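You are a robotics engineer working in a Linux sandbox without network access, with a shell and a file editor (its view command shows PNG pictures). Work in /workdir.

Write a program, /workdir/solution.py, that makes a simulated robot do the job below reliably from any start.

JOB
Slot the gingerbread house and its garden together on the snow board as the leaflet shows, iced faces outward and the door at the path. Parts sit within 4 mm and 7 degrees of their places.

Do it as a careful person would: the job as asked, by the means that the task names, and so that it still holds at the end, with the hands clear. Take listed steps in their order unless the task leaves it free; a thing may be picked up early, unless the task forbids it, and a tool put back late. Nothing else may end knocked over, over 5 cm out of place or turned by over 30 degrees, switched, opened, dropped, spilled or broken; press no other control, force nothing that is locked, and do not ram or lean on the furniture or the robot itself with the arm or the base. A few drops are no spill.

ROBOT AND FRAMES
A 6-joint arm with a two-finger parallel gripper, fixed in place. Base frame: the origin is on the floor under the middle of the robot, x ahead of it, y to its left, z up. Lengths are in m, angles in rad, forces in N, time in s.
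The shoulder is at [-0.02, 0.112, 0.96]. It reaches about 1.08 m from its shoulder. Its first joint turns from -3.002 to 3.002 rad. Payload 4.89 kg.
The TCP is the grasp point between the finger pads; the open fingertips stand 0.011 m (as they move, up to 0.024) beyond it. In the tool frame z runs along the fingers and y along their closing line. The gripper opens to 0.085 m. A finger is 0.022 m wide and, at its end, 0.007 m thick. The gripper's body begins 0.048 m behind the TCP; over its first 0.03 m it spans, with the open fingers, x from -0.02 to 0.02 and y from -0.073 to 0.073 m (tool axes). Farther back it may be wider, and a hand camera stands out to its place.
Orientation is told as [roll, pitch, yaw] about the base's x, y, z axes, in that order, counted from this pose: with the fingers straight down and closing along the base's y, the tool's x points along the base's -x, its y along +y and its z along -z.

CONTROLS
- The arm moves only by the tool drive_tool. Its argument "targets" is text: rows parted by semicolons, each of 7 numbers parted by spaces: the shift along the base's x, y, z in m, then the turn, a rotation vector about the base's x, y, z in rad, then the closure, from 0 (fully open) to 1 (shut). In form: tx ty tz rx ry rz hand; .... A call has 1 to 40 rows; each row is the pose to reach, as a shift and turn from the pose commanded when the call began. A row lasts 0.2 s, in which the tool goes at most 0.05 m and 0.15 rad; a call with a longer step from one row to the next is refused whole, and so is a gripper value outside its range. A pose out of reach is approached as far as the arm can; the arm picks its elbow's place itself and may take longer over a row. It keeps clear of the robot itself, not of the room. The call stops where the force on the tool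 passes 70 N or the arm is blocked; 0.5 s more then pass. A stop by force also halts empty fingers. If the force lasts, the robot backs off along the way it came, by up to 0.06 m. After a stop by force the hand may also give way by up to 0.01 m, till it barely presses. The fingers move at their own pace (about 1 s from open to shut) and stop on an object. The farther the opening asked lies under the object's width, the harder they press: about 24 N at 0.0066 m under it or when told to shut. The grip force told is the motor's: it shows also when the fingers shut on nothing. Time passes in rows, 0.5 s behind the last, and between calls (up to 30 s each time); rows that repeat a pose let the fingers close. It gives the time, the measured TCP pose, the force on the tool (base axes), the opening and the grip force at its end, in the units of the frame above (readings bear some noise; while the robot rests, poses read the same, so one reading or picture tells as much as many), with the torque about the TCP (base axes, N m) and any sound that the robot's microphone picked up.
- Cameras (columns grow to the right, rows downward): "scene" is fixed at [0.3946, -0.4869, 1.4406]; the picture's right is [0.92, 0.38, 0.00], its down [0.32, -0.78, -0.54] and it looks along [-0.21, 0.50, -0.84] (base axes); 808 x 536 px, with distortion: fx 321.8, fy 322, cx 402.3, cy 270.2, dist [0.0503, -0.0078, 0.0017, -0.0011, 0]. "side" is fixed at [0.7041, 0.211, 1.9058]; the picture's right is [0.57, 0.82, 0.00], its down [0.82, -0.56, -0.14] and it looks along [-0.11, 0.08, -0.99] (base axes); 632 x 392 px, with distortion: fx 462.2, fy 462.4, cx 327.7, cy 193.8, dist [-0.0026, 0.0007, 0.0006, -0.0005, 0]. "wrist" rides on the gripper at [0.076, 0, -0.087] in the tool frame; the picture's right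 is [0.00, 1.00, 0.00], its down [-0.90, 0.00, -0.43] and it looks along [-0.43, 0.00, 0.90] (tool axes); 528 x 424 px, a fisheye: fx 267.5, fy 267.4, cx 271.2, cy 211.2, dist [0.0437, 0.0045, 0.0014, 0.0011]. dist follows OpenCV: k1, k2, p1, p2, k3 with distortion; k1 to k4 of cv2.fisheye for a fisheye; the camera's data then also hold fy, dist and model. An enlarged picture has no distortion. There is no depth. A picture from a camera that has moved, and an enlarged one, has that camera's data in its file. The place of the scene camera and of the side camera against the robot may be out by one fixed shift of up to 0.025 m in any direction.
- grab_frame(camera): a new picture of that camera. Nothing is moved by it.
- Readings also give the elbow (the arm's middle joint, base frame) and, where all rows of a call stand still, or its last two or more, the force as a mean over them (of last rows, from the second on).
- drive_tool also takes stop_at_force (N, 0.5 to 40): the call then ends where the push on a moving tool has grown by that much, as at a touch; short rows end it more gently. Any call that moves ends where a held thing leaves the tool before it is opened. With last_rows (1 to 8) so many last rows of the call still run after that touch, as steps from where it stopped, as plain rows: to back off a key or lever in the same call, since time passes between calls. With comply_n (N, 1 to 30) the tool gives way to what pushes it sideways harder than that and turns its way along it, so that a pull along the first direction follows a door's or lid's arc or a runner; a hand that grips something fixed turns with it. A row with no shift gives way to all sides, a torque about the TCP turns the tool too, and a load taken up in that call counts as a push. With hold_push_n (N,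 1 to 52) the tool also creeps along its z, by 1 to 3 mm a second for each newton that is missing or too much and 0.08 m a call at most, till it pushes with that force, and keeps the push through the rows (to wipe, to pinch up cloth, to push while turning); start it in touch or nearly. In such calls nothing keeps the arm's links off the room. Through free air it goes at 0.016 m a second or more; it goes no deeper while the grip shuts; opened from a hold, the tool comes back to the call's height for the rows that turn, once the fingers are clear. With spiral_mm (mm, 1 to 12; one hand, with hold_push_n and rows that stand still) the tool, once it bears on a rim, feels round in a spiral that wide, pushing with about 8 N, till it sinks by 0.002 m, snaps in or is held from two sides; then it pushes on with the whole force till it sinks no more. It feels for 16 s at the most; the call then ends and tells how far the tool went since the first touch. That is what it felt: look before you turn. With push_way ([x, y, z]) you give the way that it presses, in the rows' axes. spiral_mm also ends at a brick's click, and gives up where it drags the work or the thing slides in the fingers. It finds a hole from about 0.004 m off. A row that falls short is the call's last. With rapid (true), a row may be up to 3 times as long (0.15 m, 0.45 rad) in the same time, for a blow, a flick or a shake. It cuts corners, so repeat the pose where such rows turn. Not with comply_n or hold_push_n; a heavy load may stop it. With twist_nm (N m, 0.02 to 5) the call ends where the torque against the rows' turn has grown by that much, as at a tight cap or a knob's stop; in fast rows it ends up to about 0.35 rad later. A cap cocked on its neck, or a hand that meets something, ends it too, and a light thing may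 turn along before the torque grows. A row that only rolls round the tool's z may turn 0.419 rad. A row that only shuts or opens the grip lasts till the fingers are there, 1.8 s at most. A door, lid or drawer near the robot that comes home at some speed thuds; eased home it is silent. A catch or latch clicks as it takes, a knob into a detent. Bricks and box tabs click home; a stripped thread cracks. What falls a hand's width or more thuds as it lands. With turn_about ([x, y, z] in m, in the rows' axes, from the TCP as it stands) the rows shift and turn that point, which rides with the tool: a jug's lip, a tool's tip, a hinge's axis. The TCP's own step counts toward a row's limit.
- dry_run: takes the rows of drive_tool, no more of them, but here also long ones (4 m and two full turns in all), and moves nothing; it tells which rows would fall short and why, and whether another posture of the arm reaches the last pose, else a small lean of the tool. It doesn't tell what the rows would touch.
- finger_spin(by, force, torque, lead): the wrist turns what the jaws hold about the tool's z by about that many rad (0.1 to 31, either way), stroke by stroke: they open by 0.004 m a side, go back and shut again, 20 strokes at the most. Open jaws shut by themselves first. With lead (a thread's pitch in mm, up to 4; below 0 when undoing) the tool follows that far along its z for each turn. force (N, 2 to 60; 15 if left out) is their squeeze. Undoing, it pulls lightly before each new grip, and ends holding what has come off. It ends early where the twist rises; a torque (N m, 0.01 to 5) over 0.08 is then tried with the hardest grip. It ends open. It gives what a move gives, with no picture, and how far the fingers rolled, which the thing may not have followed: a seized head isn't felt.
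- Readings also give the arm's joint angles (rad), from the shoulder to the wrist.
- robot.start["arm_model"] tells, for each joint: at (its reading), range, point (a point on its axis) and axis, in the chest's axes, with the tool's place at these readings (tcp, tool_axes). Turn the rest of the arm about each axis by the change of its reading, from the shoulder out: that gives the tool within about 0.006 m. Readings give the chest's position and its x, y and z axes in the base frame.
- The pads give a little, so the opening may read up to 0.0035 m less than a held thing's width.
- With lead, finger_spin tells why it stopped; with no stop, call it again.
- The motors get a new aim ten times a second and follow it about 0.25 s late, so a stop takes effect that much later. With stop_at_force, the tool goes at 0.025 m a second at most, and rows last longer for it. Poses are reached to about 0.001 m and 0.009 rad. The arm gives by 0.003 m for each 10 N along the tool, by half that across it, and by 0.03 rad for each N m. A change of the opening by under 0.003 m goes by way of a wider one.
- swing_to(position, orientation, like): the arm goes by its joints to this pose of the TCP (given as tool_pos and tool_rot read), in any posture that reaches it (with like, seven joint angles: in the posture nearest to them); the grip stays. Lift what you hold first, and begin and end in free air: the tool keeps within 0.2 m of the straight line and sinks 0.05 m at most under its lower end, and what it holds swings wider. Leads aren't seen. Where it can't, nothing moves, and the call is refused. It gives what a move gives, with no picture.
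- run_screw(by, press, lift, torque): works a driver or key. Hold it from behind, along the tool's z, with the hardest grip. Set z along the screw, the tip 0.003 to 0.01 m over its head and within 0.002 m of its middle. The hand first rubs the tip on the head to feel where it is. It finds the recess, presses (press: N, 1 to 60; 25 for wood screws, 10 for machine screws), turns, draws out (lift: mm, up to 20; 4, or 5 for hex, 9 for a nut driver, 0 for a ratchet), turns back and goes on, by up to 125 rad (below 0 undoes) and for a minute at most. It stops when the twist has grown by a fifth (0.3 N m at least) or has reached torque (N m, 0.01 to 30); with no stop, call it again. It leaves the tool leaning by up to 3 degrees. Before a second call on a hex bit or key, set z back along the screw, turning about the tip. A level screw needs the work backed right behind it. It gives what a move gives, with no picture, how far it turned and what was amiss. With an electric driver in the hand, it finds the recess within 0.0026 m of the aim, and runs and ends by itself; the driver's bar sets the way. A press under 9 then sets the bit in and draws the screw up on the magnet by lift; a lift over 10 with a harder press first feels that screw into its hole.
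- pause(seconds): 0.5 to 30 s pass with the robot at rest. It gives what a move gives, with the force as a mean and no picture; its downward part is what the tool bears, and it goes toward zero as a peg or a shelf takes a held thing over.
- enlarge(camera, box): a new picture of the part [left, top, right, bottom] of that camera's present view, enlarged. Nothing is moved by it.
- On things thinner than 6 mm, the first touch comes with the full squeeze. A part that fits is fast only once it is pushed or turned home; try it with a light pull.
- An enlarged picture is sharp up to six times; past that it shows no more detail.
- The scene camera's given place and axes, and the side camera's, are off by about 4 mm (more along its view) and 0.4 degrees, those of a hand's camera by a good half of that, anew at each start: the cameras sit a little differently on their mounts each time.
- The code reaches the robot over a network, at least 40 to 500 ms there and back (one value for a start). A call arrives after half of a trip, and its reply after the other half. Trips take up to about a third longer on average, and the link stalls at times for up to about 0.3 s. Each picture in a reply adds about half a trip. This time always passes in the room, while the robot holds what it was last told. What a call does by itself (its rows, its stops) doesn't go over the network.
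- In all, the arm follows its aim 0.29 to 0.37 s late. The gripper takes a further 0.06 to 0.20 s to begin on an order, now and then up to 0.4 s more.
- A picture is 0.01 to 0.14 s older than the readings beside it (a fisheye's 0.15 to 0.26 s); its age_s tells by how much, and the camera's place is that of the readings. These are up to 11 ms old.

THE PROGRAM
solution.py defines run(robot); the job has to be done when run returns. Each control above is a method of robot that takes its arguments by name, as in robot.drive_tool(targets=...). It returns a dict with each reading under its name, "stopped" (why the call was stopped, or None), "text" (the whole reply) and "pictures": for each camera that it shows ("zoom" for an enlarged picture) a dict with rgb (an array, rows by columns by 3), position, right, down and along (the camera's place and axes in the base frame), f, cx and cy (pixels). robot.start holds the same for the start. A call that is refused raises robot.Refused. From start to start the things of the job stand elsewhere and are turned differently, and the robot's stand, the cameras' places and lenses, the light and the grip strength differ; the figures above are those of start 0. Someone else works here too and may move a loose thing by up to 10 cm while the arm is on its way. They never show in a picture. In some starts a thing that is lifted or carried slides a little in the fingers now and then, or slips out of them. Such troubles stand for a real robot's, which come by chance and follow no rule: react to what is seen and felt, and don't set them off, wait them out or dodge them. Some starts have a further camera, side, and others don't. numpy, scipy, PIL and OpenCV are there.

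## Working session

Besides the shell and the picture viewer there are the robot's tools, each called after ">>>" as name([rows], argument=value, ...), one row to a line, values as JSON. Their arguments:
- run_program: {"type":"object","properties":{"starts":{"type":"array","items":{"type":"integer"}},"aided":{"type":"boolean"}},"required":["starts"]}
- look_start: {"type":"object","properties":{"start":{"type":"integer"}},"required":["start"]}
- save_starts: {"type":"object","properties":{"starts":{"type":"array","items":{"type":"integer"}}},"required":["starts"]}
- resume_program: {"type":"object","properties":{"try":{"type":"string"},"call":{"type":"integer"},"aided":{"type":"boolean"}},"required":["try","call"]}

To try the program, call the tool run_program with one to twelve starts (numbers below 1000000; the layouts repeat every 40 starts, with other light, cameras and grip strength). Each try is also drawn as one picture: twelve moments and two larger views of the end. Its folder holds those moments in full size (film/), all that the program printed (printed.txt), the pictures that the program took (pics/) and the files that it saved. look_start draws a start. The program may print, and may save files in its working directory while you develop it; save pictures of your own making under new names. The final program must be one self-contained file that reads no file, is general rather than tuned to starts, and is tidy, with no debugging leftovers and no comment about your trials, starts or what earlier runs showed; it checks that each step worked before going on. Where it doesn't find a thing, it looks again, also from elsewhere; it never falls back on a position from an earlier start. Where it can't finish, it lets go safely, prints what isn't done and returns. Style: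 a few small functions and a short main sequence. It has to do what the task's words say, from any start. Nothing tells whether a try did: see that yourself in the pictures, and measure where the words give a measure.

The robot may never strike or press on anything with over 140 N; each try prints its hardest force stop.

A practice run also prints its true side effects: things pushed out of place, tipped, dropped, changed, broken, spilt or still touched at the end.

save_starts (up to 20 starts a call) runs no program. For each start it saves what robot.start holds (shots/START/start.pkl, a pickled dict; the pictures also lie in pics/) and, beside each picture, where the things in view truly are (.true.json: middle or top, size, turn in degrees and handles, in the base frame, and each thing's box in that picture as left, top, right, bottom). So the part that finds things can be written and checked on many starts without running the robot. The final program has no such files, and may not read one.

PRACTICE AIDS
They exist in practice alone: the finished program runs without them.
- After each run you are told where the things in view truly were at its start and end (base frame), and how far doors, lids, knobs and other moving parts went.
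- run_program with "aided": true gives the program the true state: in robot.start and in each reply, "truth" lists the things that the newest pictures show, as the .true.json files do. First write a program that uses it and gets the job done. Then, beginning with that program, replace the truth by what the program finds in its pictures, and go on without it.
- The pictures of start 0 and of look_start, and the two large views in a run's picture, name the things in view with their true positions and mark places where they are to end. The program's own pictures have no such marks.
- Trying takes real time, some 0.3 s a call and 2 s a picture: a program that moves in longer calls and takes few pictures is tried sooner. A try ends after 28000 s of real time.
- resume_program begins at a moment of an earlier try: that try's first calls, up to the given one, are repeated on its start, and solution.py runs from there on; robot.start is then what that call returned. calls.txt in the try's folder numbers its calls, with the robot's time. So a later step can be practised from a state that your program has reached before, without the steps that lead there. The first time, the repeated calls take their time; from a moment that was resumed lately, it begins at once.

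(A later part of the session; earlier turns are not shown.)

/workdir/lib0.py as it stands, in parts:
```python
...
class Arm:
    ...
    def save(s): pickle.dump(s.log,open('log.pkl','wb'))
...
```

```bash
cd /workdir; sed -n 1420,1845p solution.py
```

```text
def off_by(thing, goal):
    """Distance of the thing's middle and angle in degrees from the goal."""
    middle, angle = apply(inv(thing.pose), thing.middle()), apart(thing.pose, goal)[1]
    if thing.kind in ('lollipop', 'stick'):
        middle, angle = -18.5 * Z * (thing.kind == 'lollipop'), angle_of(thing.pose[:3, 2] @ goal[:3, 2])
    return norm(apply(thing.pose, middle) - apply(goal, middle)), angle


def sits(thing, goal, within):
    """Whether the thing is that near the goal, and that many degrees and a half more."""
    return np.less(off_by(thing, goal), (within, 1.5 * within)).all()


class Job(Scout):
    """Takes the things to their seats."""

    def __init__(self, robot):
        super().__init__(robot)
        self.done = {}

    def seats(self, step):
        kind, goal, joint = step
        return [Seat(self.board, goal @ turn, *joint) for turn in [np.eye(4)] + TURNABLE.get(kind, [])]

    def parking(self, thing):
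        """Free places where the thing can be put down to be taken anew: in a rack, over the table's edge or on it."""
        seats = [Seat(rack, shift(0, y, -SUNK) @ STAND @ spin(Y, turn), *GROOVE)
                 for rack, (row, y), turn in product(self.things, RACK_ROWS.items(), (0, 180))
                 if rack.kind == 'rack' and thing.kind.endswith(row)]
        seats += [Seat(self.table, shift(x, OVERHANG_FROM[thing.kind], 3.5) @ spin(axis, 180), *LAID)
                  for x in sorted(range(-500, 501, 25), key=abs) for axis in (X, Z) if thing.kind in OVERHANG_FROM]
        lying = (Seat(self.table, pose(at) @ spin(Z, yaw) @ resting, *LAID) for at in self.table_spots()
                 for yaw in (-90, 90, 0, 180, -45, -135) for resting in RESTING.get(thing.kind, FLAT))
        for seat in chain(seats, lying):
            beads = carried(seat.pose, thing.beads())
            if min(other.gap(beads, 10) for other in self.others(thing) if other is not seat.base) > 9:
                yield seat

    def table_spots(self):
        """Points on the table, in its frame, from the middle of its near edge outward."""
        spots = np.array(sorted(grid(range(-480, 481, 40), range(42, 400, 40), [0]), key=norm))
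        return spots[self.top.distance(apply(self.table.pose, spots)) < -35]

    def direct(self, thing, step):
        """A grip that serves from where the thing is to its seat in the step, with that seat; or None."""
        choices = grips(thing)
        if thing.kind == 'lollipop':
            choices = [grip._replace(cost=grip.cost + 3 * abs(grip.tool[2, 1]))
                       for grip in choices if grip.tool[2, 0] < 0.1 - 0.5 * (thing.pose[2, 2] < 0.9)]
        return self.planner.transfer(thing, self.planner.picks(thing, choices), self.seats(step))

    def detour(self, thing, step, picks):
        """One of the grips and a place for parking, if possible one from where the thing can go on; or None."""
        where, lift, fallback = thing.pose, thing.lift, None
        for seat in islice(self.parking(thing), 150 if picks else 0):
            plan = self.planner.transfer(thing, picks, [seat])
            thing.pose, thing.lift = seat.pose, seat.lift
            onward = plan and self.direct(thing, step)
            thing.pose, thing.lift = where, lift
            if onward:
                return plan
            fallback = fallback or plan
        return fallback

    def plan(self, thing, step):
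        """A grip, and the step's seat, a place on the way or, for mere setting down, no seat; None without a grip."""
        plan = self.direct(thing, step) or self.detour(thing, step, self.planner.picks(thing, grips(thing)))
        if plan is None:
            picks = self.planner.picks(thing, odd_grips(thing), GRAZE)
            plan = self.detour(thing, step, picks) or picks and (min(picks, key=lambda grip: grip.cost), None)
        return plan or None

    def play(self):
        """How far the held thing is likely to be off in the fingers, along and about the tool's axes."""
        wobble = 1.5 if self.held.kind == 'lollipop' else 0.1 if self.grip.width < 15 else 0.5
        return np.array([0.6, 0.15, 0.6, wobble, max(wobble, 0.5), wobble])

    def against_table(self, eye, points, outward):
        """That part of a contour behind which the eye sees the table rather than the room."""
        behind = eye + (points - eye) * (eye[2] - self.planner.level) / np.maximum(eye[2] - points[:, 2:], 1)
        backed = self.top.distance(behind * (1, 1, 0) + self.planner.level * Z) < 0
        return points[backed], outward[backed]

    def showing_poses(self, seat):
        """Poses near the seat in which the cameras see how the held thing sits in the fingers, the best first."""
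        hover = pose(seat.lift) @ seat.pose @ inv(self.hold)
        spots = [self.on_board(*at, 70) for at in ((0, -50), (90, 0), (-90, 0), (0, -170))]
        upright = self.arm.rolled(spot(hover), -Z, self.arm.posture(hover).roll)
        tools = [pose(at) @ spin(Z, turn) @ pose(turn=turn_of(like))
                 for like, turns in ((hover, (0, 45, -45, 90, -90)), (upright, range(0, 360, 45)))
                 for turn in turns for at in [spot(hover) + 70 * Z] + spots]
        poorer = []
        for tool in [hover] + tools:
            thing = Thing(self.held.kind, tool @ self.hold)
            if tool is hover or self.planner.gap([tool], self.hand(), self.held) >= ROOM < self.arm.posture(tool).slack:
                eyes = [spot(tool @ self.arm.camera)] + [spot(self.scene.whole.camera())] * self.scene_works
                contours = [self.against_table(eye, *in_sight(thing, eye, self.others(self.held), self.arm.beads(tool)))
                            for eye in eyes]
                poorer.append((doubt(thing, contours, tool @ PADS, 5 * self.play()), tool))
                if poorer[-1][0] < 0.55:
                    yield poorer.pop()[1]
        yield from (tool for _, tool in sorted(poorer, key=lambda option: option[0]))

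    def show(self, seat):
        """Measures how the held thing sits, in up to three showing poses; tells whether one could be reached."""
        shares = []
        for tool in self.showing_poses(seat):
            if self.travel(tool):
                shares.append(self.check_hold(seat.base, True))
                if shares[-1] > 0.5 or len(shares) == 3:
                    break
        return bool(shares)

    def check_place(self, thing):
        """Refines the thing's pose from where the hand is now; tells whether the thing is still there."""
        view = self.wrist.look(apply(self.arm.pose, (15, 0, HOVER + 25)), 50 if thing.kind == 'lollipop' else 90)
        if thing.base:
            self.track(thing.base, view)
            loose = (1, 1, 0.3, 0.3, 0.3, 0.01) if thing.kind == 'lollipop' else (0.5, 0.1, 0.5, 0.3, 0.1, 0.3)
            return fit([thing], [view], self.things, loose).share > 0.3
        if thing.kind in LOOSE_KINDS:
            return examine(thing, [view], self.things, self.table) > 0.4
        return fit([thing], [view], self.things, (0.7,) * 6, reaches=(4, 3, 1.5, 1)).share > 0.4

    def close_on(self, thing, grip):
        """Shuts the fingers, gently on the brittle firs; tells whether they hold the thing."""
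        self.arm.open_to(grip.width - (3.5 if 'fir' in thing.kind else 5))
        return self.holds(grip)

    def pick(self, thing, grip):
        """Takes the thing and lifts it clear; tells whether that worked."""
        expected = thing.pose @ grip.tool
        if not self.travel(expected @ shift(z=-HOVER), grip.opening):
            self.planner.barred.append(expected)
            return False
        believed = thing.pose
        if not self.check_place(thing):
            thing.pose = believed
            self.lost(thing)
            return False
        tool = thing.pose @ grip.tool
        if thing.kind == 'lollipop':
            tool = pose(spot(thing.pose) - spot(believed)) @ expected
        if thing.kind in EDGE_HOLDS and grip.width > 10 and abs(thing.pose[2, 2]) > 0.7:
            tool = shift(z=-BRUSH) @ tool
        if apart(tool, expected)[0] > 5 or off_by(thing, believed)[1] > 8:
            return False
        self.arm.move(tool @ shift(z=-FINGERTIP), step=15)
        self.arm.settle(tool @ shift(z=-FINGERTIP), within=1)
        if self.arm.move(tool, step=5, stop_at_force=8) or apart(self.arm.pose, tool)[0] < 2:
            self.arm.settle(tool, within=0.9)
            if self.close_on(thing, grip):
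                miss = inv(self.arm.pose) @ tool
                self.hold = pose(spot(miss) * (1, 0, 1), turn_of(miss) * Y) @ grip.skew @ inv(tool) @ thing.pose
                self.held, self.first_hold, self.grip, thing.base = thing, self.hold, grip, None
                self.arm.move(pose(thing.lift) @ tool, step=6)
                self.check_grip()
                return True
        self.arm.open_to(grip.opening)
        self.arm.move(tool @ shift(z=-HOVER), step=10)
        self.lost(thing)
        return False

    def lost(self, thing, guesses=()):
        """Finds the thing again: in its base if that was moved, else wherever it lies."""
        base = thing.base
        if base:
            self.check_base(base)
        self.things.remove(thing)
        try:
            self.relocate(thing, guesses)
        finally:
            self.things.append(thing)

    def check_hold(self, base, shown):
        """Measures how the thing sits in the fingers now, and where the base is; gives the share of it that is met.

        It may have slid at any time. Only in a showing pose is it searched for in all the ways that it can turn.
        """
        thing, loose, searches = self.held, self.play(), [(1, 0, 14, 0, 0, 0)]
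        views = [self.wrist.look(apply(self.arm.pose, (20, 0, 50)), 60 if thing.kind == 'lollipop' else 80)]
        views += [self.scene.look(thing.middle(), 100)] if self.scene_works else []
        tool = views[0].tool
        thing.pose = tool @ self.hold
        self.track(base, views[0])
        if shown:
            thing.pose = tool @ self.first_hold
            searches.append((6, 0, 14, 15 * loose[3], 25, 15 * loose[5]))
        match = follow([thing], views, self.things, tool @ PADS, loose if shown else np.minimum(loose, 0.4), searches)
        if shown and thing.kind == 'lollipop':
            rival = Thing(thing.kind, thing.pose)
            if match.share < 0.6 and examine_lollipop(rival, views, self.others(thing)).hits > 1.2 * match.hits:
                thing.pose = rival.pose
            thing.pose = frame(spot(thing.pose), (tool @ self.first_hold)[:3, 0], thing.pose[:3, 2])
        self.hold = inv(tool) @ thing.pose
        return match.share

    def lower(self, goal, up, heights, force):
        """Lowers the held thing through these heights over its goal; tells whether it met nothing."""
        before = self.arm.force
        rows = [pose(up * height) @ goal @ inv(self.hold) for height in [*heights, heights[-1], heights[-1]]]
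        through = self.arm.drive(rows, stop_at_force=2 * force)
        self.check_grip()
        return through and (self.arm.force - before) @ up < force

    def insert(self, seat, offset):
        """One try to feel the held thing into its seat; tells whether it sits there."""
        thing, up, along = self.held, seat.up, seat.pose[:3, 0]
        force = 1.5 if 'fir' in thing.kind else 2.5
        goal = pose(offset[0] * seat.slack[0] * along + offset[1] * seat.slack[1] * np.cross(up, along)) @ seat.pose
        above = pose(up * (seat.clear + 3)) @ goal @ inv(self.hold)
        entered = self.arm.move(above, step=5, stop_at_force=6)
        self.check_grip()
        if entered:
            self.arm.settle(above, apply(self.hold, (0, 0, -46 * (thing.kind == 'lollipop'))), 0.4)
            heights = [*np.arange(seat.clear + 2, seat.clear - 3, -1), *np.arange(seat.clear - 3, seat.rim + 3, -4),
                       *np.arange(min(seat.rim + 3, seat.clear - 3), max(seat.rim - 4, 0), -1)]
            entered = not seat.rim or self.lower(goal, up, heights, force)
        if entered:
            self.lower(goal, up, [*np.arange(seat.rim - 4, 3, -3), 3, 2, 1, 0.2], 2 * force)
            self.check_hold(seat.base, False)
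            if sits(thing, seat.pose, 3.2):
                return True
        self.arm.move(pose(seat.lift) @ goal @ inv(self.hold), step=8)
        self.check_grip()
        return False

    def let_go(self, seat):
        thing, self.held = self.held, None
        thing.pose, thing.lift = seat.pose, seat.lift
        thing.base = None if seat.base is self.table else seat.base
        self.arm.open_to(self.grip.opening)
        self.arm.move(self.arm.aim @ shift(z=-HOVER), step=12)

    def workable(self, seats):
        """The best of the seats for the held thing as it now sits in the fingers, or None."""
        self.held.pose = self.arm.aim @ self.hold
        plan = self.planner.transfer(self.held, [self.grip._replace(tool=inv(self.hold))], seats, -1)
        return plan and plan[1]

    def put(self, seat, spares=()):
        """Takes the held thing to the seat or an equal spare, feels it in and lets go; tells whether that worked."""
        for number, offset in enumerate(TRIES):
            if number % 4 == 3 and seat.base is not self.table:
                self.check_base(seat.base)
            seat = self.show(seat) and (self.workable([seat]) or self.workable(spares))
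            if not seat:
                return False
            hover = pose(seat.lift) @ seat.pose @ inv(self.hold)
            if max(apart(self.arm.aim, hover)) > 15:
                if not self.travel(hover):
                    self.planner.barred.append(seat.pose @ inv(self.hold))
                    return False
                self.check_hold(seat.base, False)
            if self.insert(seat, offset):
                self.let_go(seat)
                return True
        return False

    def put_aside(self):
        """Parks the held thing; tells whether that worked."""
        seats = (seat for seat in self.parking(self.held) if self.workable([seat]))
        return any(self.put(seat) for seat in islice(seats, 2))

    def set_down(self):
        """Lowers the held thing, however it hangs, till it touches a free part of the table, and lets go."""
        for at in apply(self.table.pose, self.table_spots()):
            tools = [self.arm.rolled(at + height * Z, -Z, 0) for height in (160, 100, 40)]
            beads = np.vstack([carried(tool, self.hand()) for tool in tools])
            free = min(other.gap(beads, 30) for other in self.others(self.held)) > 29
            if free and self.planner.gap(tools[::2], FINGER_SWEEP) > 0 and self.travel(tools[0]):
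                break
        self.arm.move(shift(z=self.planner.level - self.arm.aim[2, 3]) @ self.arm.aim, step=5, stop_at_force=3)
        self.held.pose, self.held = self.arm.pose @ self.hold, None
        self.arm.open_to(self.grip.opening)

    def inspect(self, thing, step, within):
        """Tells whether the thing sits that near to where the step wants it, as seen from two or three sides."""
        seat = min(self.seats(step), key=lambda seat: apart(seat.pose, thing.pose)[1])
        if not (apart(thing.pose, seat.pose)[0] < 10 if thing.kind == 'lollipop' else sits(thing, seat.pose, 10)):
            return False
        about, loose, ranges = {
            'lollipop': (seat.pose @ shift(z=-40), (0.3, 0.3, 0.3, 4, 4, 0.01), (0, 0, 6, 10, 10, 0)),
            'stick': (seat.pose, (1, 1, 2, 1, 1, 0.01), (1, 1, 14, 0, 0, 0)),
        }.get(thing.kind, (seat.pose, (1, 1, 1, 2, 1, 1), (8, 8, 3, 6, 0, 12)))
        thing.pose, thing.base, thing.lift, share = seat.pose, self.board, seat.lift, 0
        for views in self.views_of(thing, seat.pose[:3, 2]):
            if len(views) > 1:
                thing.pose = seat.pose
                share = follow([thing], views, self.things, about, loose, [ranges]).share
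                if not iced_as_believed(thing, views, self.others(thing)):
                    thing.pose = turned_over(thing, Y)
                if share > 0.5 and sits(thing, seat.pose, within):
                    return True
        if share < 0.4:
            thing.base = None
            self.lost(thing)
        return False

    def straighten(self, thing, seat):
        """Pushes a leaning lollipop just past upright, where its hole's rim holds it; tells whether it could."""
        lean = unit(thing.pose[:3, 2] * (1, 1, 0))
        choices = [grip for grip in grips(thing) if abs((thing.pose @ grip.tool)[:3, 1] @ lean) > 0.99]
        past = pose(spot(seat.pose) - spot(thing.pose) - PAST_UPRIGHT * lean)
        pushed = seat._replace(local=inv(self.board.pose) @ pose(-5 * lean) @ past @ thing.pose)
        grip, _ = self.planner.transfer(thing, self.planner.picks(thing, choices), [pushed]) or (None, None)
        if grip is None or not self.travel(thing.pose @ grip.tool @ shift(z=-HOVER), grip.opening):
            return False
        tool = thing.pose @ grip.tool
        if self.arm.move(tool, step=6, stop_at_force=4):
            end = pose(lean * (grip.width - self.arm.width) / 2) @ past @ tool
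            self.arm.move(end, step=2)
            self.arm.settle(end, within=0.4)
            self.arm.move(past @ tool, step=3)
        self.arm.move(self.arm.aim @ shift(z=-HOVER), step=10)
        return True

    def slides(self, thing):
        """Free ways to slide the thing to where the fingers have room for it, the shortest first."""
        def room(way):
            beads = carried(pose(way) @ thing.pose, thing.beads())
            to_edge = -self.top.distance(thing.middle() + [way])[0]
            return np.array([min(to_edge, 30)] + [other.gap(beads, 0) for other in self.others(thing)])

        ways, choices, least = np.pad(circle(1, 36), ((0, 0), (0, 1))), grips(thing), room(np.zeros(3)) - 1.5
        for length in range(0, 121, 10):
            ways = [way for way in ways if (room((length + 10) * way) > least).all()]
            for way in ways if length else ():
                where = pose(length * way) @ thing.pose
                if any(self.planner.grip_gap(thing, where, grip, thing.lift) > 0.5 for grip in choices):
                    yield (length + 10) * way

    def touches(self, thing, way):
        """Poses from which the shut fingers come down behind the thing or else on it, with room to slide it."""
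        outward, hand = unit((thing.middle() - self.arm.shoulder) * (1, 1, 0)), gripper_beads(0)
        behind = thing.middle() + 2 * Z - np.outer(np.arange(120), unit(way))
        points = list(behind[thing.distance(behind, 15) < 14][-1:])
        for aside in sorted(grid(range(-42, 43, 14), range(-42, 43, 14), [0]), key=norm):
            column = thing.middle() + aside + np.outer(np.arange(-30, 30), Z)
            points += list(column[thing.distance(column, 1) < 0.1][-1:])
        for point, lean, roll in product(points, (0, 1), range(0, 360, 90)):
            tool = frame((0, 0, 0), outward if lean else way, lean * outward - Z) @ spin(Z, roll)
            tips = carried(tool, hand[hand[:, 2] > FINGERTIP - 5])
            tip = tips[tips[:, 2] < tips[:, 2].min() + 0.1].mean(0)
            touch = pose(point - tip[:3] + tip[3] * Z) @ tool
            passed = [shift(z=10) @ touch] + [pose(share * way) @ touch for share in np.linspace(0, 1, 6)]
            if self.planner.gap(passed, hand, thing) > 2 and thing.gap(carried(touch, hand), 5) > -1.5:
                yield touch, way

    def slide(self, thing):
        """Pushes or drags the thing to where it can be gripped; tells whether that could be tried."""
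        for touch, way in islice(chain.from_iterable(self.touches(thing, way) for way in self.slides(thing)), 4):
            if self.travel(shift(z=10) @ touch, 0):
                behind = self.arm.move(shift(z=-3.5) @ touch, step=1, stop_at_force=2)
                start = self.arm.aim if behind else shift(z=-1.2) @ self.arm.aim
                self.arm.move(start, pose(way) @ start, step=3, stop_at_force=5 if behind else 12)
                self.arm.move(self.arm.aim @ shift(z=-HOVER), step=10)
                self.lost(thing)
                return True
        return False

    def carry(self, thing, grip, seat, spares):
        """Takes the thing to the seat or an equal spare; failing that, puts it down elsewhere and finds it anew."""
        try:
            if not self.pick(thing, grip) or seat and self.put(seat, spares) or self.put_aside():
                return
            self.set_down()
        except Dropped:
            self.held = None
        self.arm.move(self.arm.aim @ shift(z=-HOVER), step=10)
        self.lost(thing, [seat.pose] if seat else [])

    def move(self, thing, step):
        """Takes the thing to its seat or, where no grip serves for that, to a place on the way."""
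        base = thing.base
        if thing.kind == 'lollipop' and base and self.straighten(thing, self.seats(step)[0]):
            return
        grip, seat = self.plan(thing, step) or (None, None)
        if grip:
            self.carry(thing, grip, seat, self.seats(step) if seat and seat.base is self.board else [])
            if base and not np.allclose(grip.skew, np.eye(4)):
                self.check_base(base)
        elif not self.slide(thing):
            raise Trouble('the %s cannot be taken where it is' % thing.kind)

    def next_thing(self, kind):
        """The leftmost of the unplaced things of that kind."""
        self.look_for(kind)
        found = [thing for thing in self.things if thing.kind == kind and thing not in self.done.values()]
        if not found:
            raise Trouble('no %s was found' % kind)
        return min(found, key=lambda thing: apply(inv(self.board.pose), thing.middle())[0])

    def do(self, number):
        """Does the step, or does it again if its thing no longer sits."""
        step = STEPS[number]
        within = 3.3 if step[0] != 'lollipop' else 3.6 if number in self.done else 2.7
        thing = self.done.pop(number, None) or self.next_thing(step[0])
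        for _ in range(12):
            if self.inspect(thing, step, within):
                self.done[number] = thing
                return
            self.move(thing, step)
        raise Trouble('the %s could not be put in its place' % step[0])

    def give_up(self):
        """Puts down what is held, in a free place, and takes the hand clear."""
        with suppress(Dropped):
            if self.held and not self.put_aside():
                self.set_down()
        self.arm.move(self.arm.aim @ shift(z=-HOVER), step=10)


def run(robot):
    job = Job(robot)
    try:
        job.survey()
        for number in range(len(STEPS)):
            job.do(number)
        for number, (kind, _, _) in enumerate(STEPS):
            if kind in ('stick', 'pointed fir', 'lollipop'):
                job.do(number)
    except (Trouble, robot.Refused) as trouble:
        job.give_up()
        print('Stopped, because %s.' % trouble)
        print('Not done:', ', '.join(step[0] for number, step in enumerate(STEPS) if number not in job.done))
```

```bash
cd /workdir; cat > /tmp/sheet_events.py <<'E'
import glob, os, sys, re
from PIL import Image, ImageDraw
ev = [(150,175),(153,367),(154,363),(154,393),(155,189),(157,193),(157,383)]
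for s,c in ev:
    calls = [l.split() for l in open(f'runs/045_start{s}/calls.txt') if l[0].isdigit()]
    files = sorted(glob.glob(f'runs/045_start{s}/pics/*_zoom.png'))
    nums = [int(os.path.basename(f).split('_')[0]) for f in files]
    en = [int(x[0]) for x in calls if x[3]=='enlarge']
    print(s, c, len(nums), len(en), nums[:5], en[:5])
E
python3 /tmp/sheet_events.py; head -12 runs/045_start150/calls.txt
```

```text
150 175 142 142 [7, 11, 14, 16, 22] [6, 9, 11, 13, 18]
153 367 148 148 [7, 11, 14, 16, 22] [6, 9, 11, 13, 18]
154 363 157 157 [6, 10, 12, 15, 21] [5, 8, 10, 12, 17]
154 393 157 157 [6, 10, 12, 15, 21] [5, 8, 10, 12, 17]
155 189 159 159 [7, 12, 14, 17, 23] [6, 9, 11, 13, 18]
157 193 161 161 [7, 11, 13, 16, 22] [6, 9, 11, 13, 18]
157 383 161 161 [7, 11, 13, 16, 22] [6, 9, 11, 13, 18]
1 1.4 s drive_tool
2 4.5 s drive_tool
3 4.8 s grab_frame
4 5.1 s grab_frame
5 9.3 s drive_tool
6 9.5 s enlarge
7 13.8 s drive_tool
8 15.4 s drive_tool
9 15.6 s enlarge
10 18.9 s drive_tool
11 19.1 s enlarge
12 23.2 s drive_tool
```

```bash
cd /workdir; cat > /tmp/sheet_events.py <<'E'
import glob, os
from PIL import Image, ImageDraw
ev = [(150,175),(153,367),(154,363),(154,393),(155,189),(157,193),(157,383)]
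W=300
def row(s,c):
    calls = [l.split() for l in open(f'runs/045_start{s}/calls.txt') if l[0].isdigit()]
    files = sorted(glob.glob(f'runs/045_start{s}/pics/*_zoom.png'))
    en = [int(x[0]) for x in calls if x[3]=='enlarge']
    i = en.index(c)
    out = Image.new('RGB',(W*6,W*2))
    for k,j in enumerate(range(i-8,i+4)):
        im = Image.open(files[j]).convert('RGB'); im.thumbnail((W,W))
        ImageDraw.Draw(im).text((4,4),f'{s} call {en[j]}',fill=(255,0,0))
        out.paste(im,((k%6)*W,(k//6)*W))
    return out
rows=[row(*e) for e in ev]
for n,grp in enumerate((rows[:2],rows[2:4],rows[4:6],rows[6:])):
    sh=Image.new('RGB',(W*6,W*2*len(grp)))
    for k,r in enumerate(grp): sh.paste(r,(0,k*2*W))
    sh.save(f'/workdir/events_{n}.png')
E
python3 /tmp/sheet_events.py
```

```text
(no output)
```

View /workdir/events_0.png

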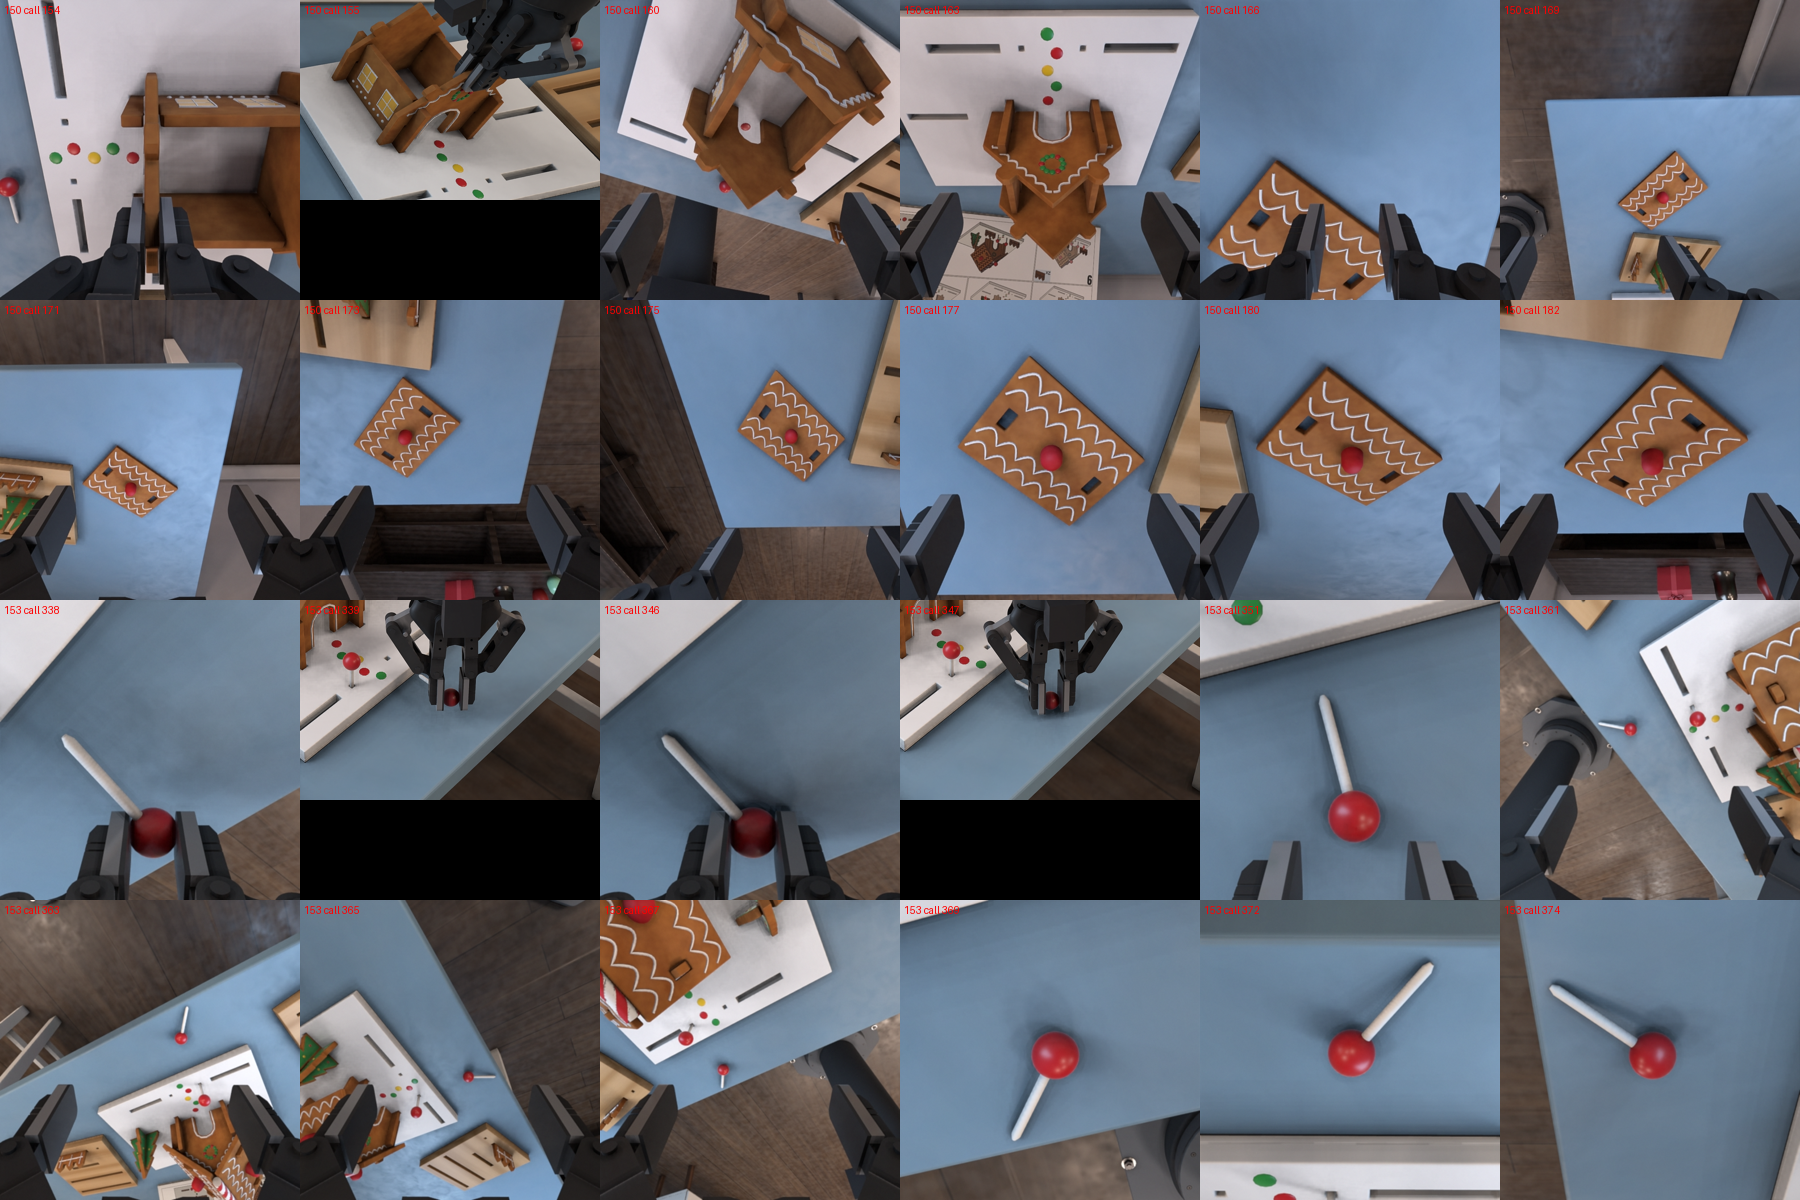

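View /workdir/events_1.png

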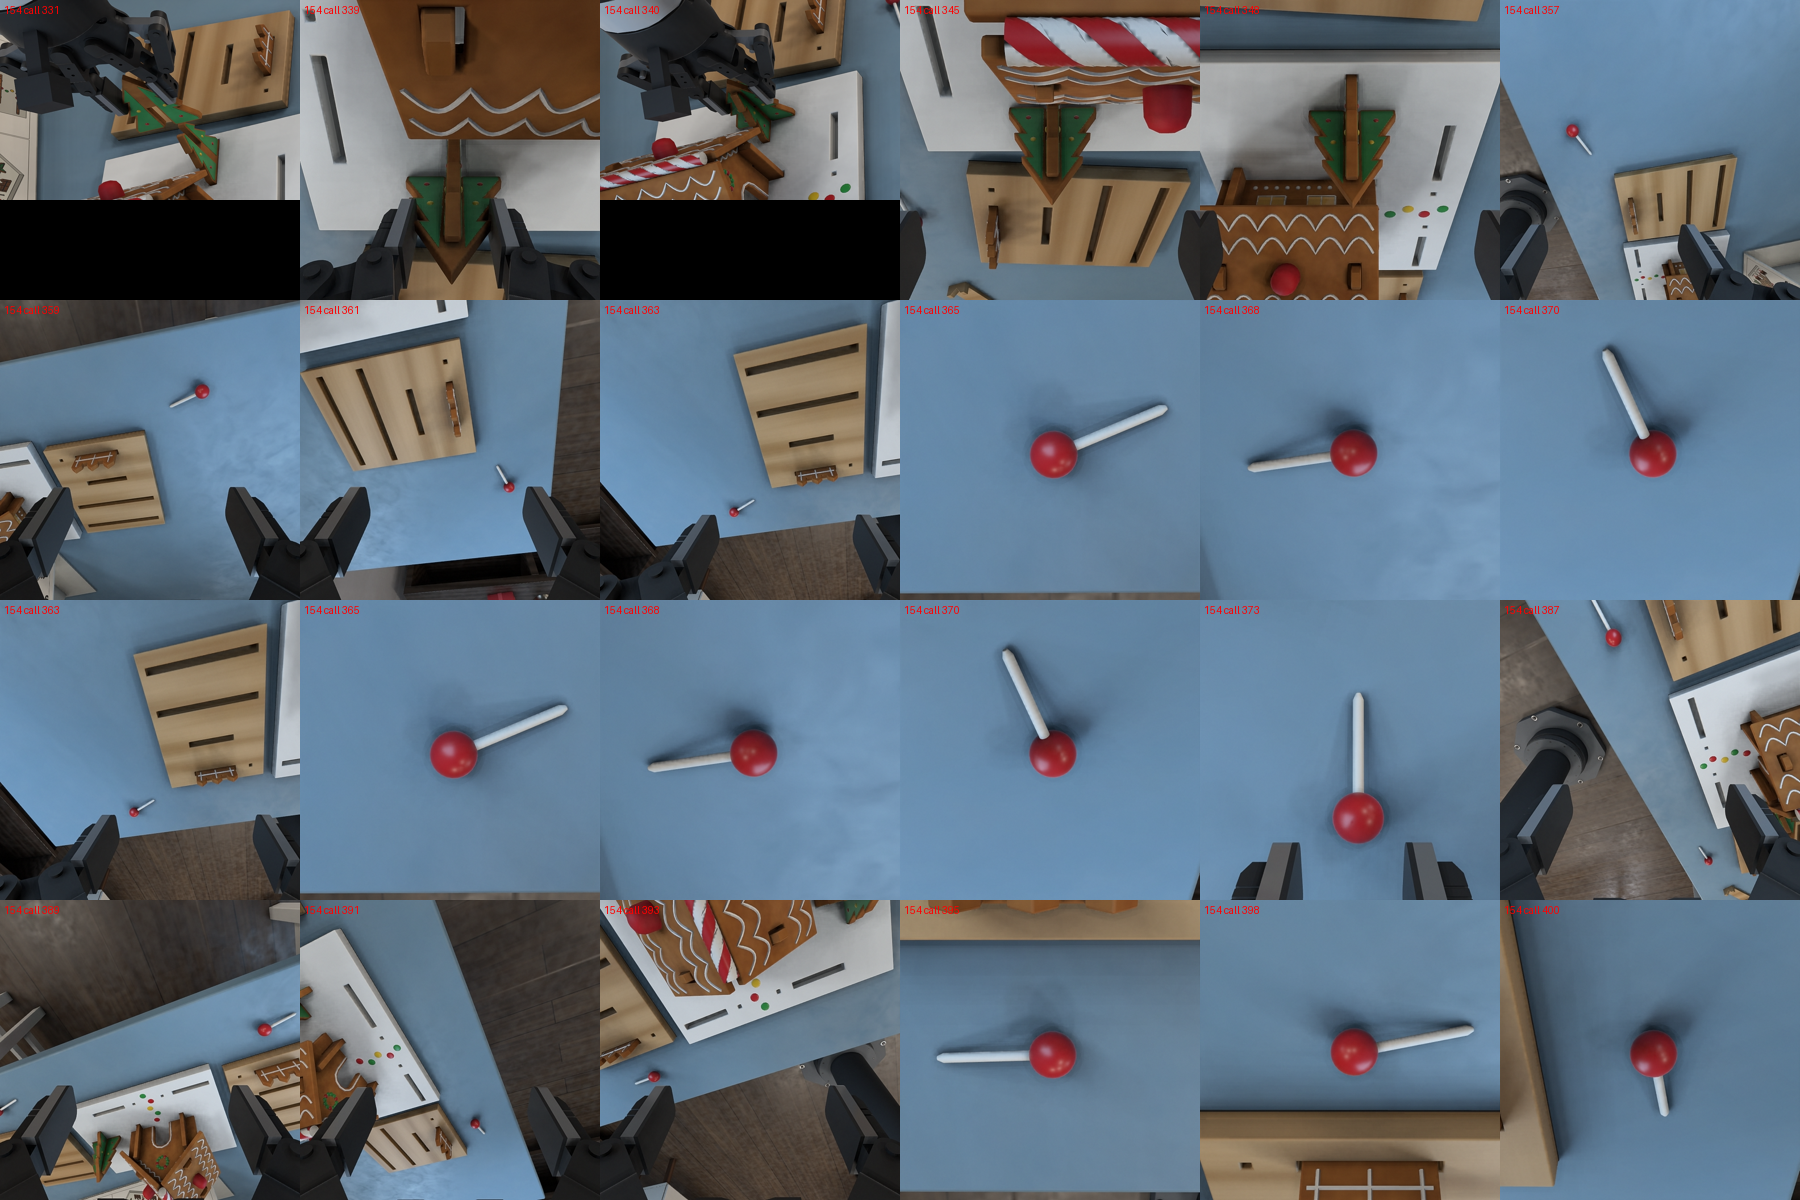

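View /workdir/events_2.png

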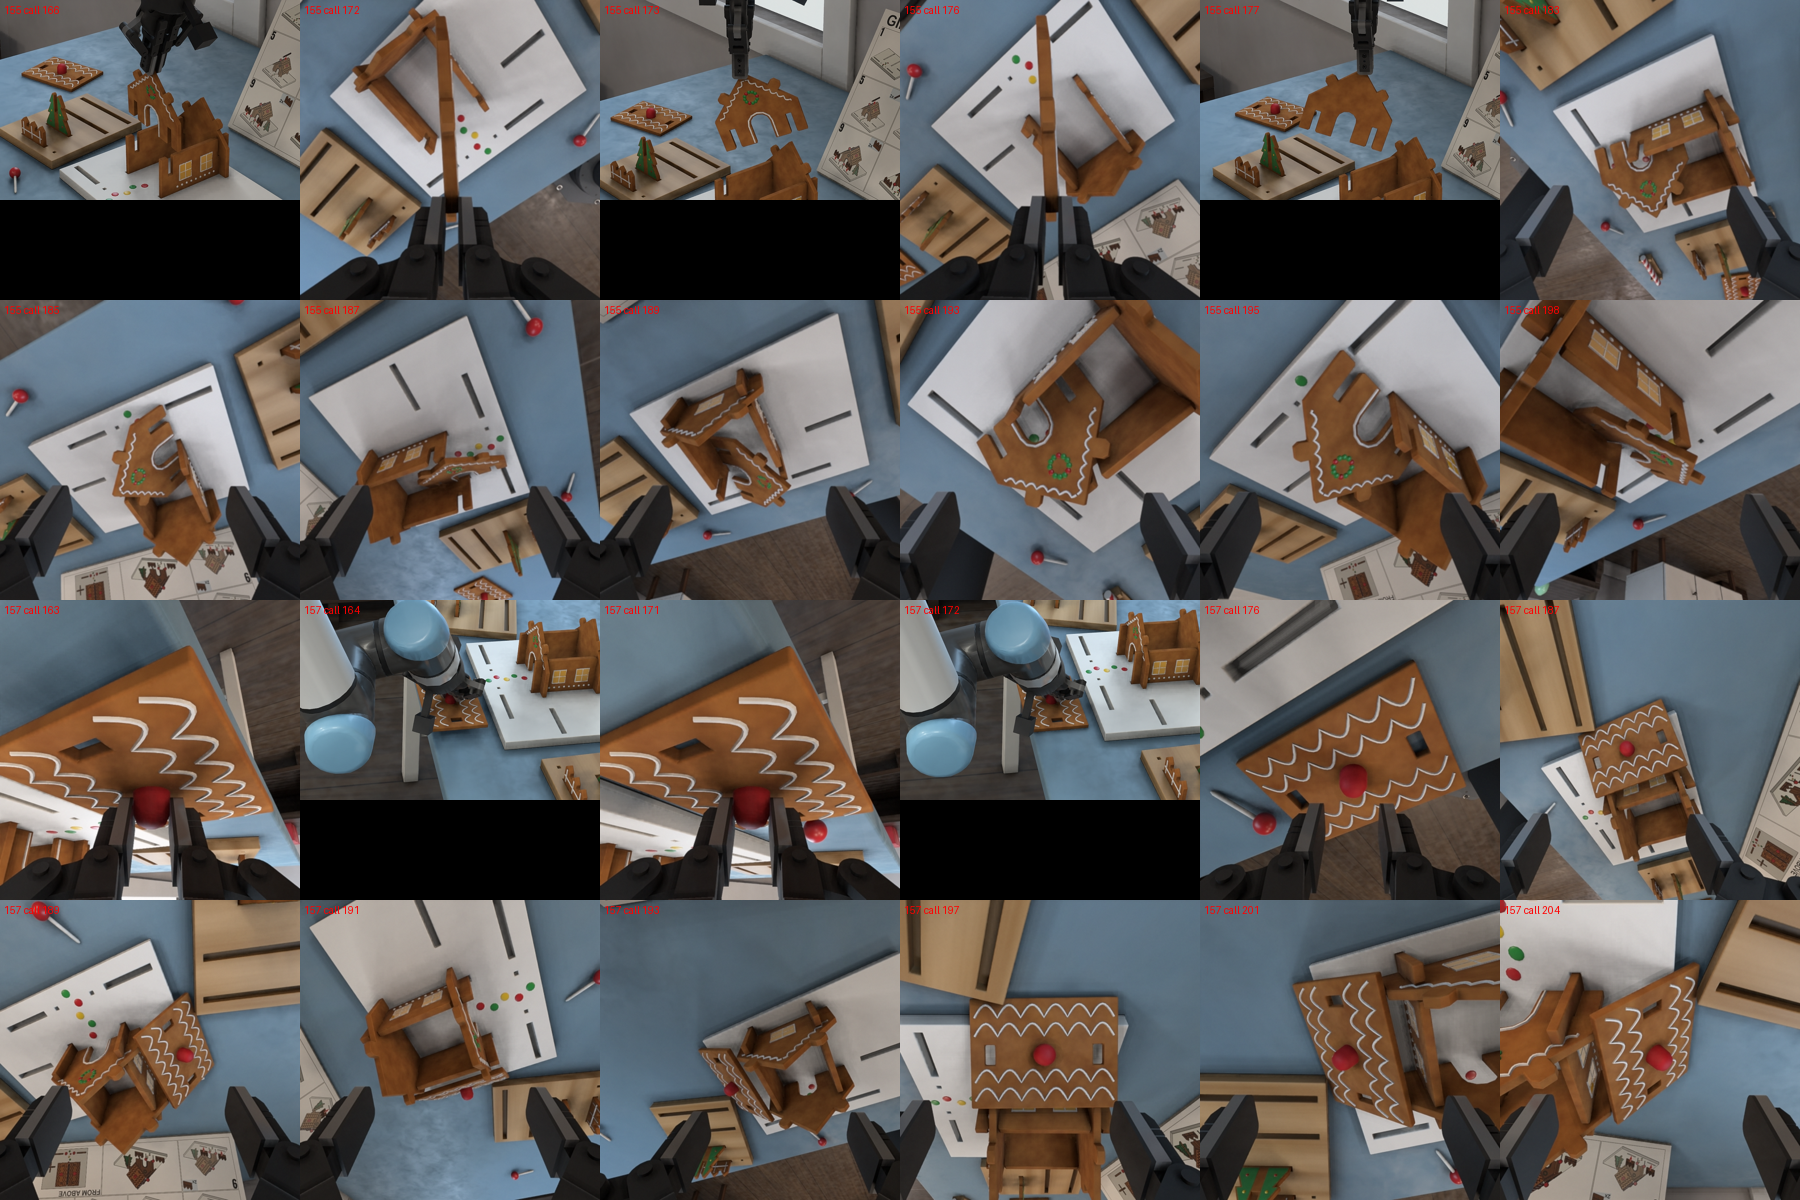

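View /workdir/events_3.png

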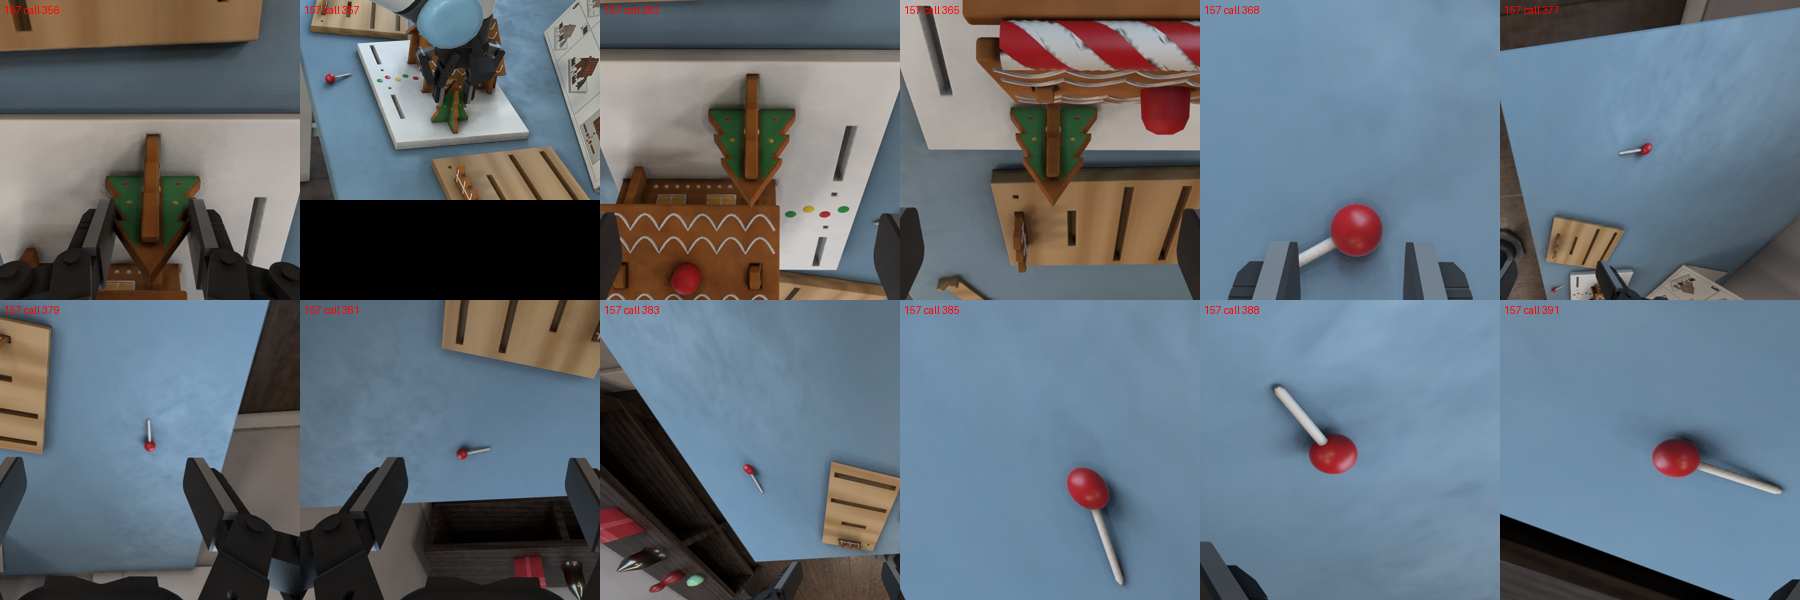

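```bash
cd /workdir; for p in "153 353 361" "154 348 357" "154 373 387" "157 368 377" "157 176 187"; do set -- $p; echo "== $1"; awk -v a=$2 -v b=$3 '{n=$1+0} n>=a && n<=b' runs/045_start$1/calls.txt | tr '\n' ';'; echo; done; echo "== normal pick"; awk '{n=$1+0} n>=400 && n<=416' runs/045_start154/calls.txt | tr '\n' ';'; echo; cat runs/045_start1*/printed.txt | wc -c; for d in runs/045_start1*; do cmp -s $d/solution.py solution.py || echo "differs $d"; done; python3 - <<'E'
import glob
from PIL import Image, ImageDraw
sh=Image.new('RGB',(1800,1350))
for k,s in enumerate(range(148,160)):
    im=Image.open(sorted(glob.glob(f'/workdir/runs/045_start{s}/pics/*_zoom.png'))[-1]).convert('RGB'); im=im.resize((450,int(450*im.height/im.width)))
    ImageDraw.Draw(im).text((4,4),str(s),fill=(255,0,0)); sh.paste(im,((k%4)*450,(k//4)*450))
sh.save('/workdir/last_views.png')
im=Image.open('/workdir/runs/045_start155/film.png'); print(im.size)
E
```

```text
== 153
353 744.9 s drive_tool;354 746.8 s drive_tool;355 748.5 s drive_tool;356 753.5 s drive_tool;357 755.6 s drive_tool;358 759.8 s drive_tool;359 763.3 s drive_tool;360 765.7 s drive_tool;361 766.0 s enlarge;
== 154
348 711.1 s enlarge;349 716.0 s drive_tool;350 721.2 s drive_tool;351 726.9 s drive_tool;352 728.3 s drive_tool;353 731.4 s drive_tool;354 733.6 s drive_tool;355 735.8 s drive_tool;356 738.4 s drive_tool;357 738.6 s enlarge;
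== 154
373 783.0 s enlarge;374 785.4 s drive_tool;375 786.7 s drive_tool;376 788.9 s drive_tool;377 790.2 s drive_tool;378 791.6 s drive_tool;379 792.9 s drive_tool;380 795.3 s drive_tool;381 797.5 s drive_tool;382 801.5 s drive_tool;383 803.7 s drive_tool;384 808.0 s drive_tool;385 810.7 s drive_tool;386 813.1 s drive_tool;387 813.4 s enlarge;
== 157
368 741.5 s enlarge;369 743.7 s drive_tool;370 745.0 s drive_tool;371 746.2 s drive_tool;372 748.5 s drive_tool;373 749.7 s drive_tool;374 751.7 s drive_tool;375 754.6 s drive_tool;376 757.0 s drive_tool;377 757.2 s enlarge;
== 157
176 345.2 s enlarge;177 346.9 s drive_tool;178 348.1 s drive_tool;179 350.1 s drive_tool;180 352.4 s drive_tool;181 354.0 s drive_tool;182 359.8 s drive_tool;183 362.0 s drive_tool;184 367.1 s drive_tool;185 370.2 s drive_tool;186 372.4 s drive_tool;187 372.7 s enlarge;
== normal pick
400 863.2 s enlarge;401 867.0 s drive_tool;402 871.2 s drive_tool;403 874.2 s drive_tool;404 874.5 s enlarge;405 876.9 s drive_tool;406 878.3 s drive_tool;407 880.5 s drive_tool;408 882.9 s drive_tool;409 885.1 s drive_tool;410 890.2 s drive_tool;411 893.8 s drive_tool;412 894.0 s enlarge;413 894.5 s enlarge;414 900.9 s drive_tool;415 903.7 s drive_tool;416 903.9 s enlarge;
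0
(1280, 1000)
```

View /workdir/runs/045_start155/film.png

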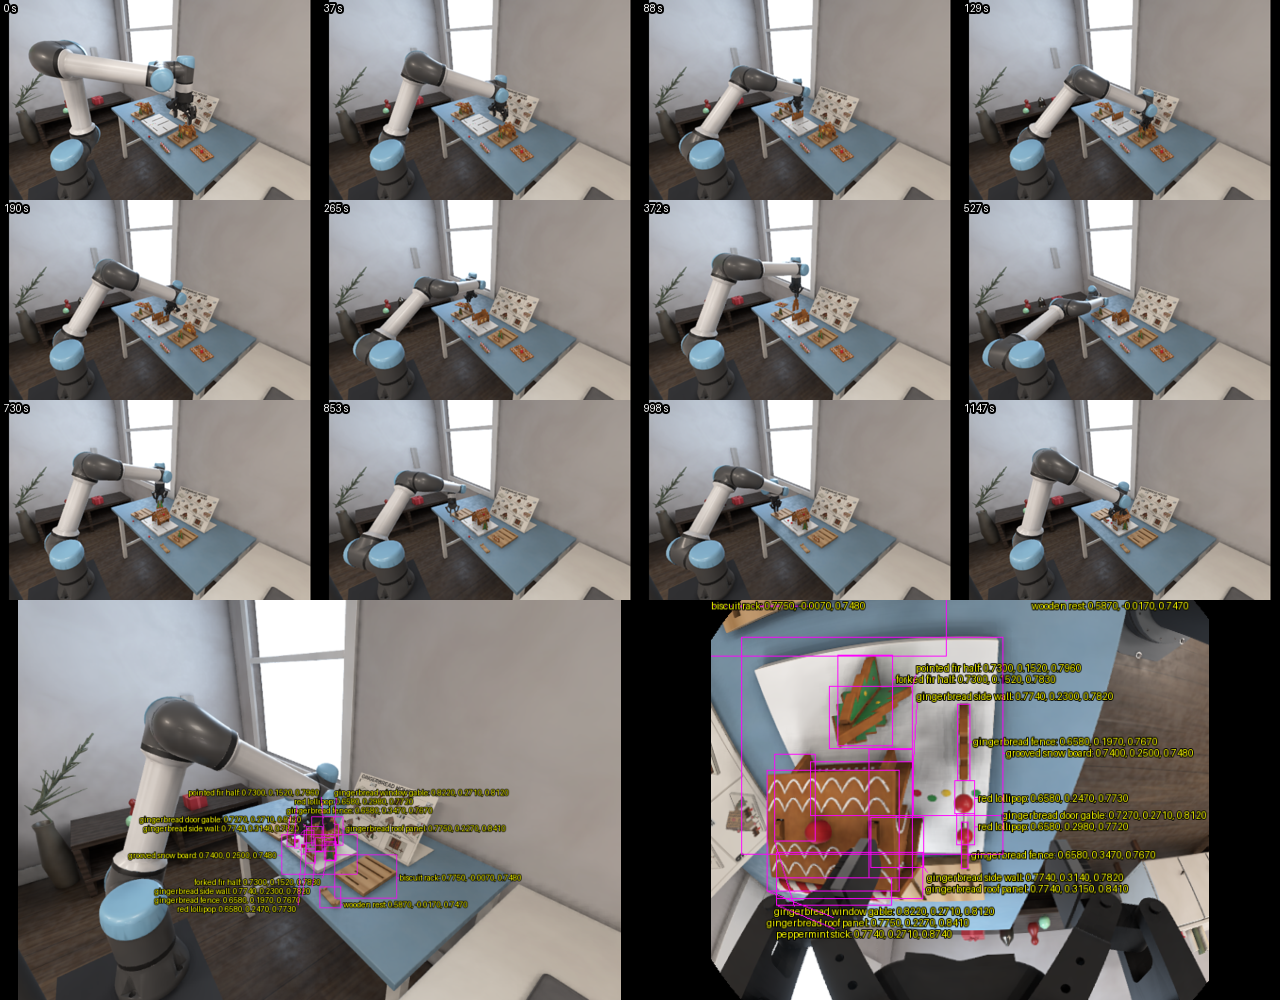

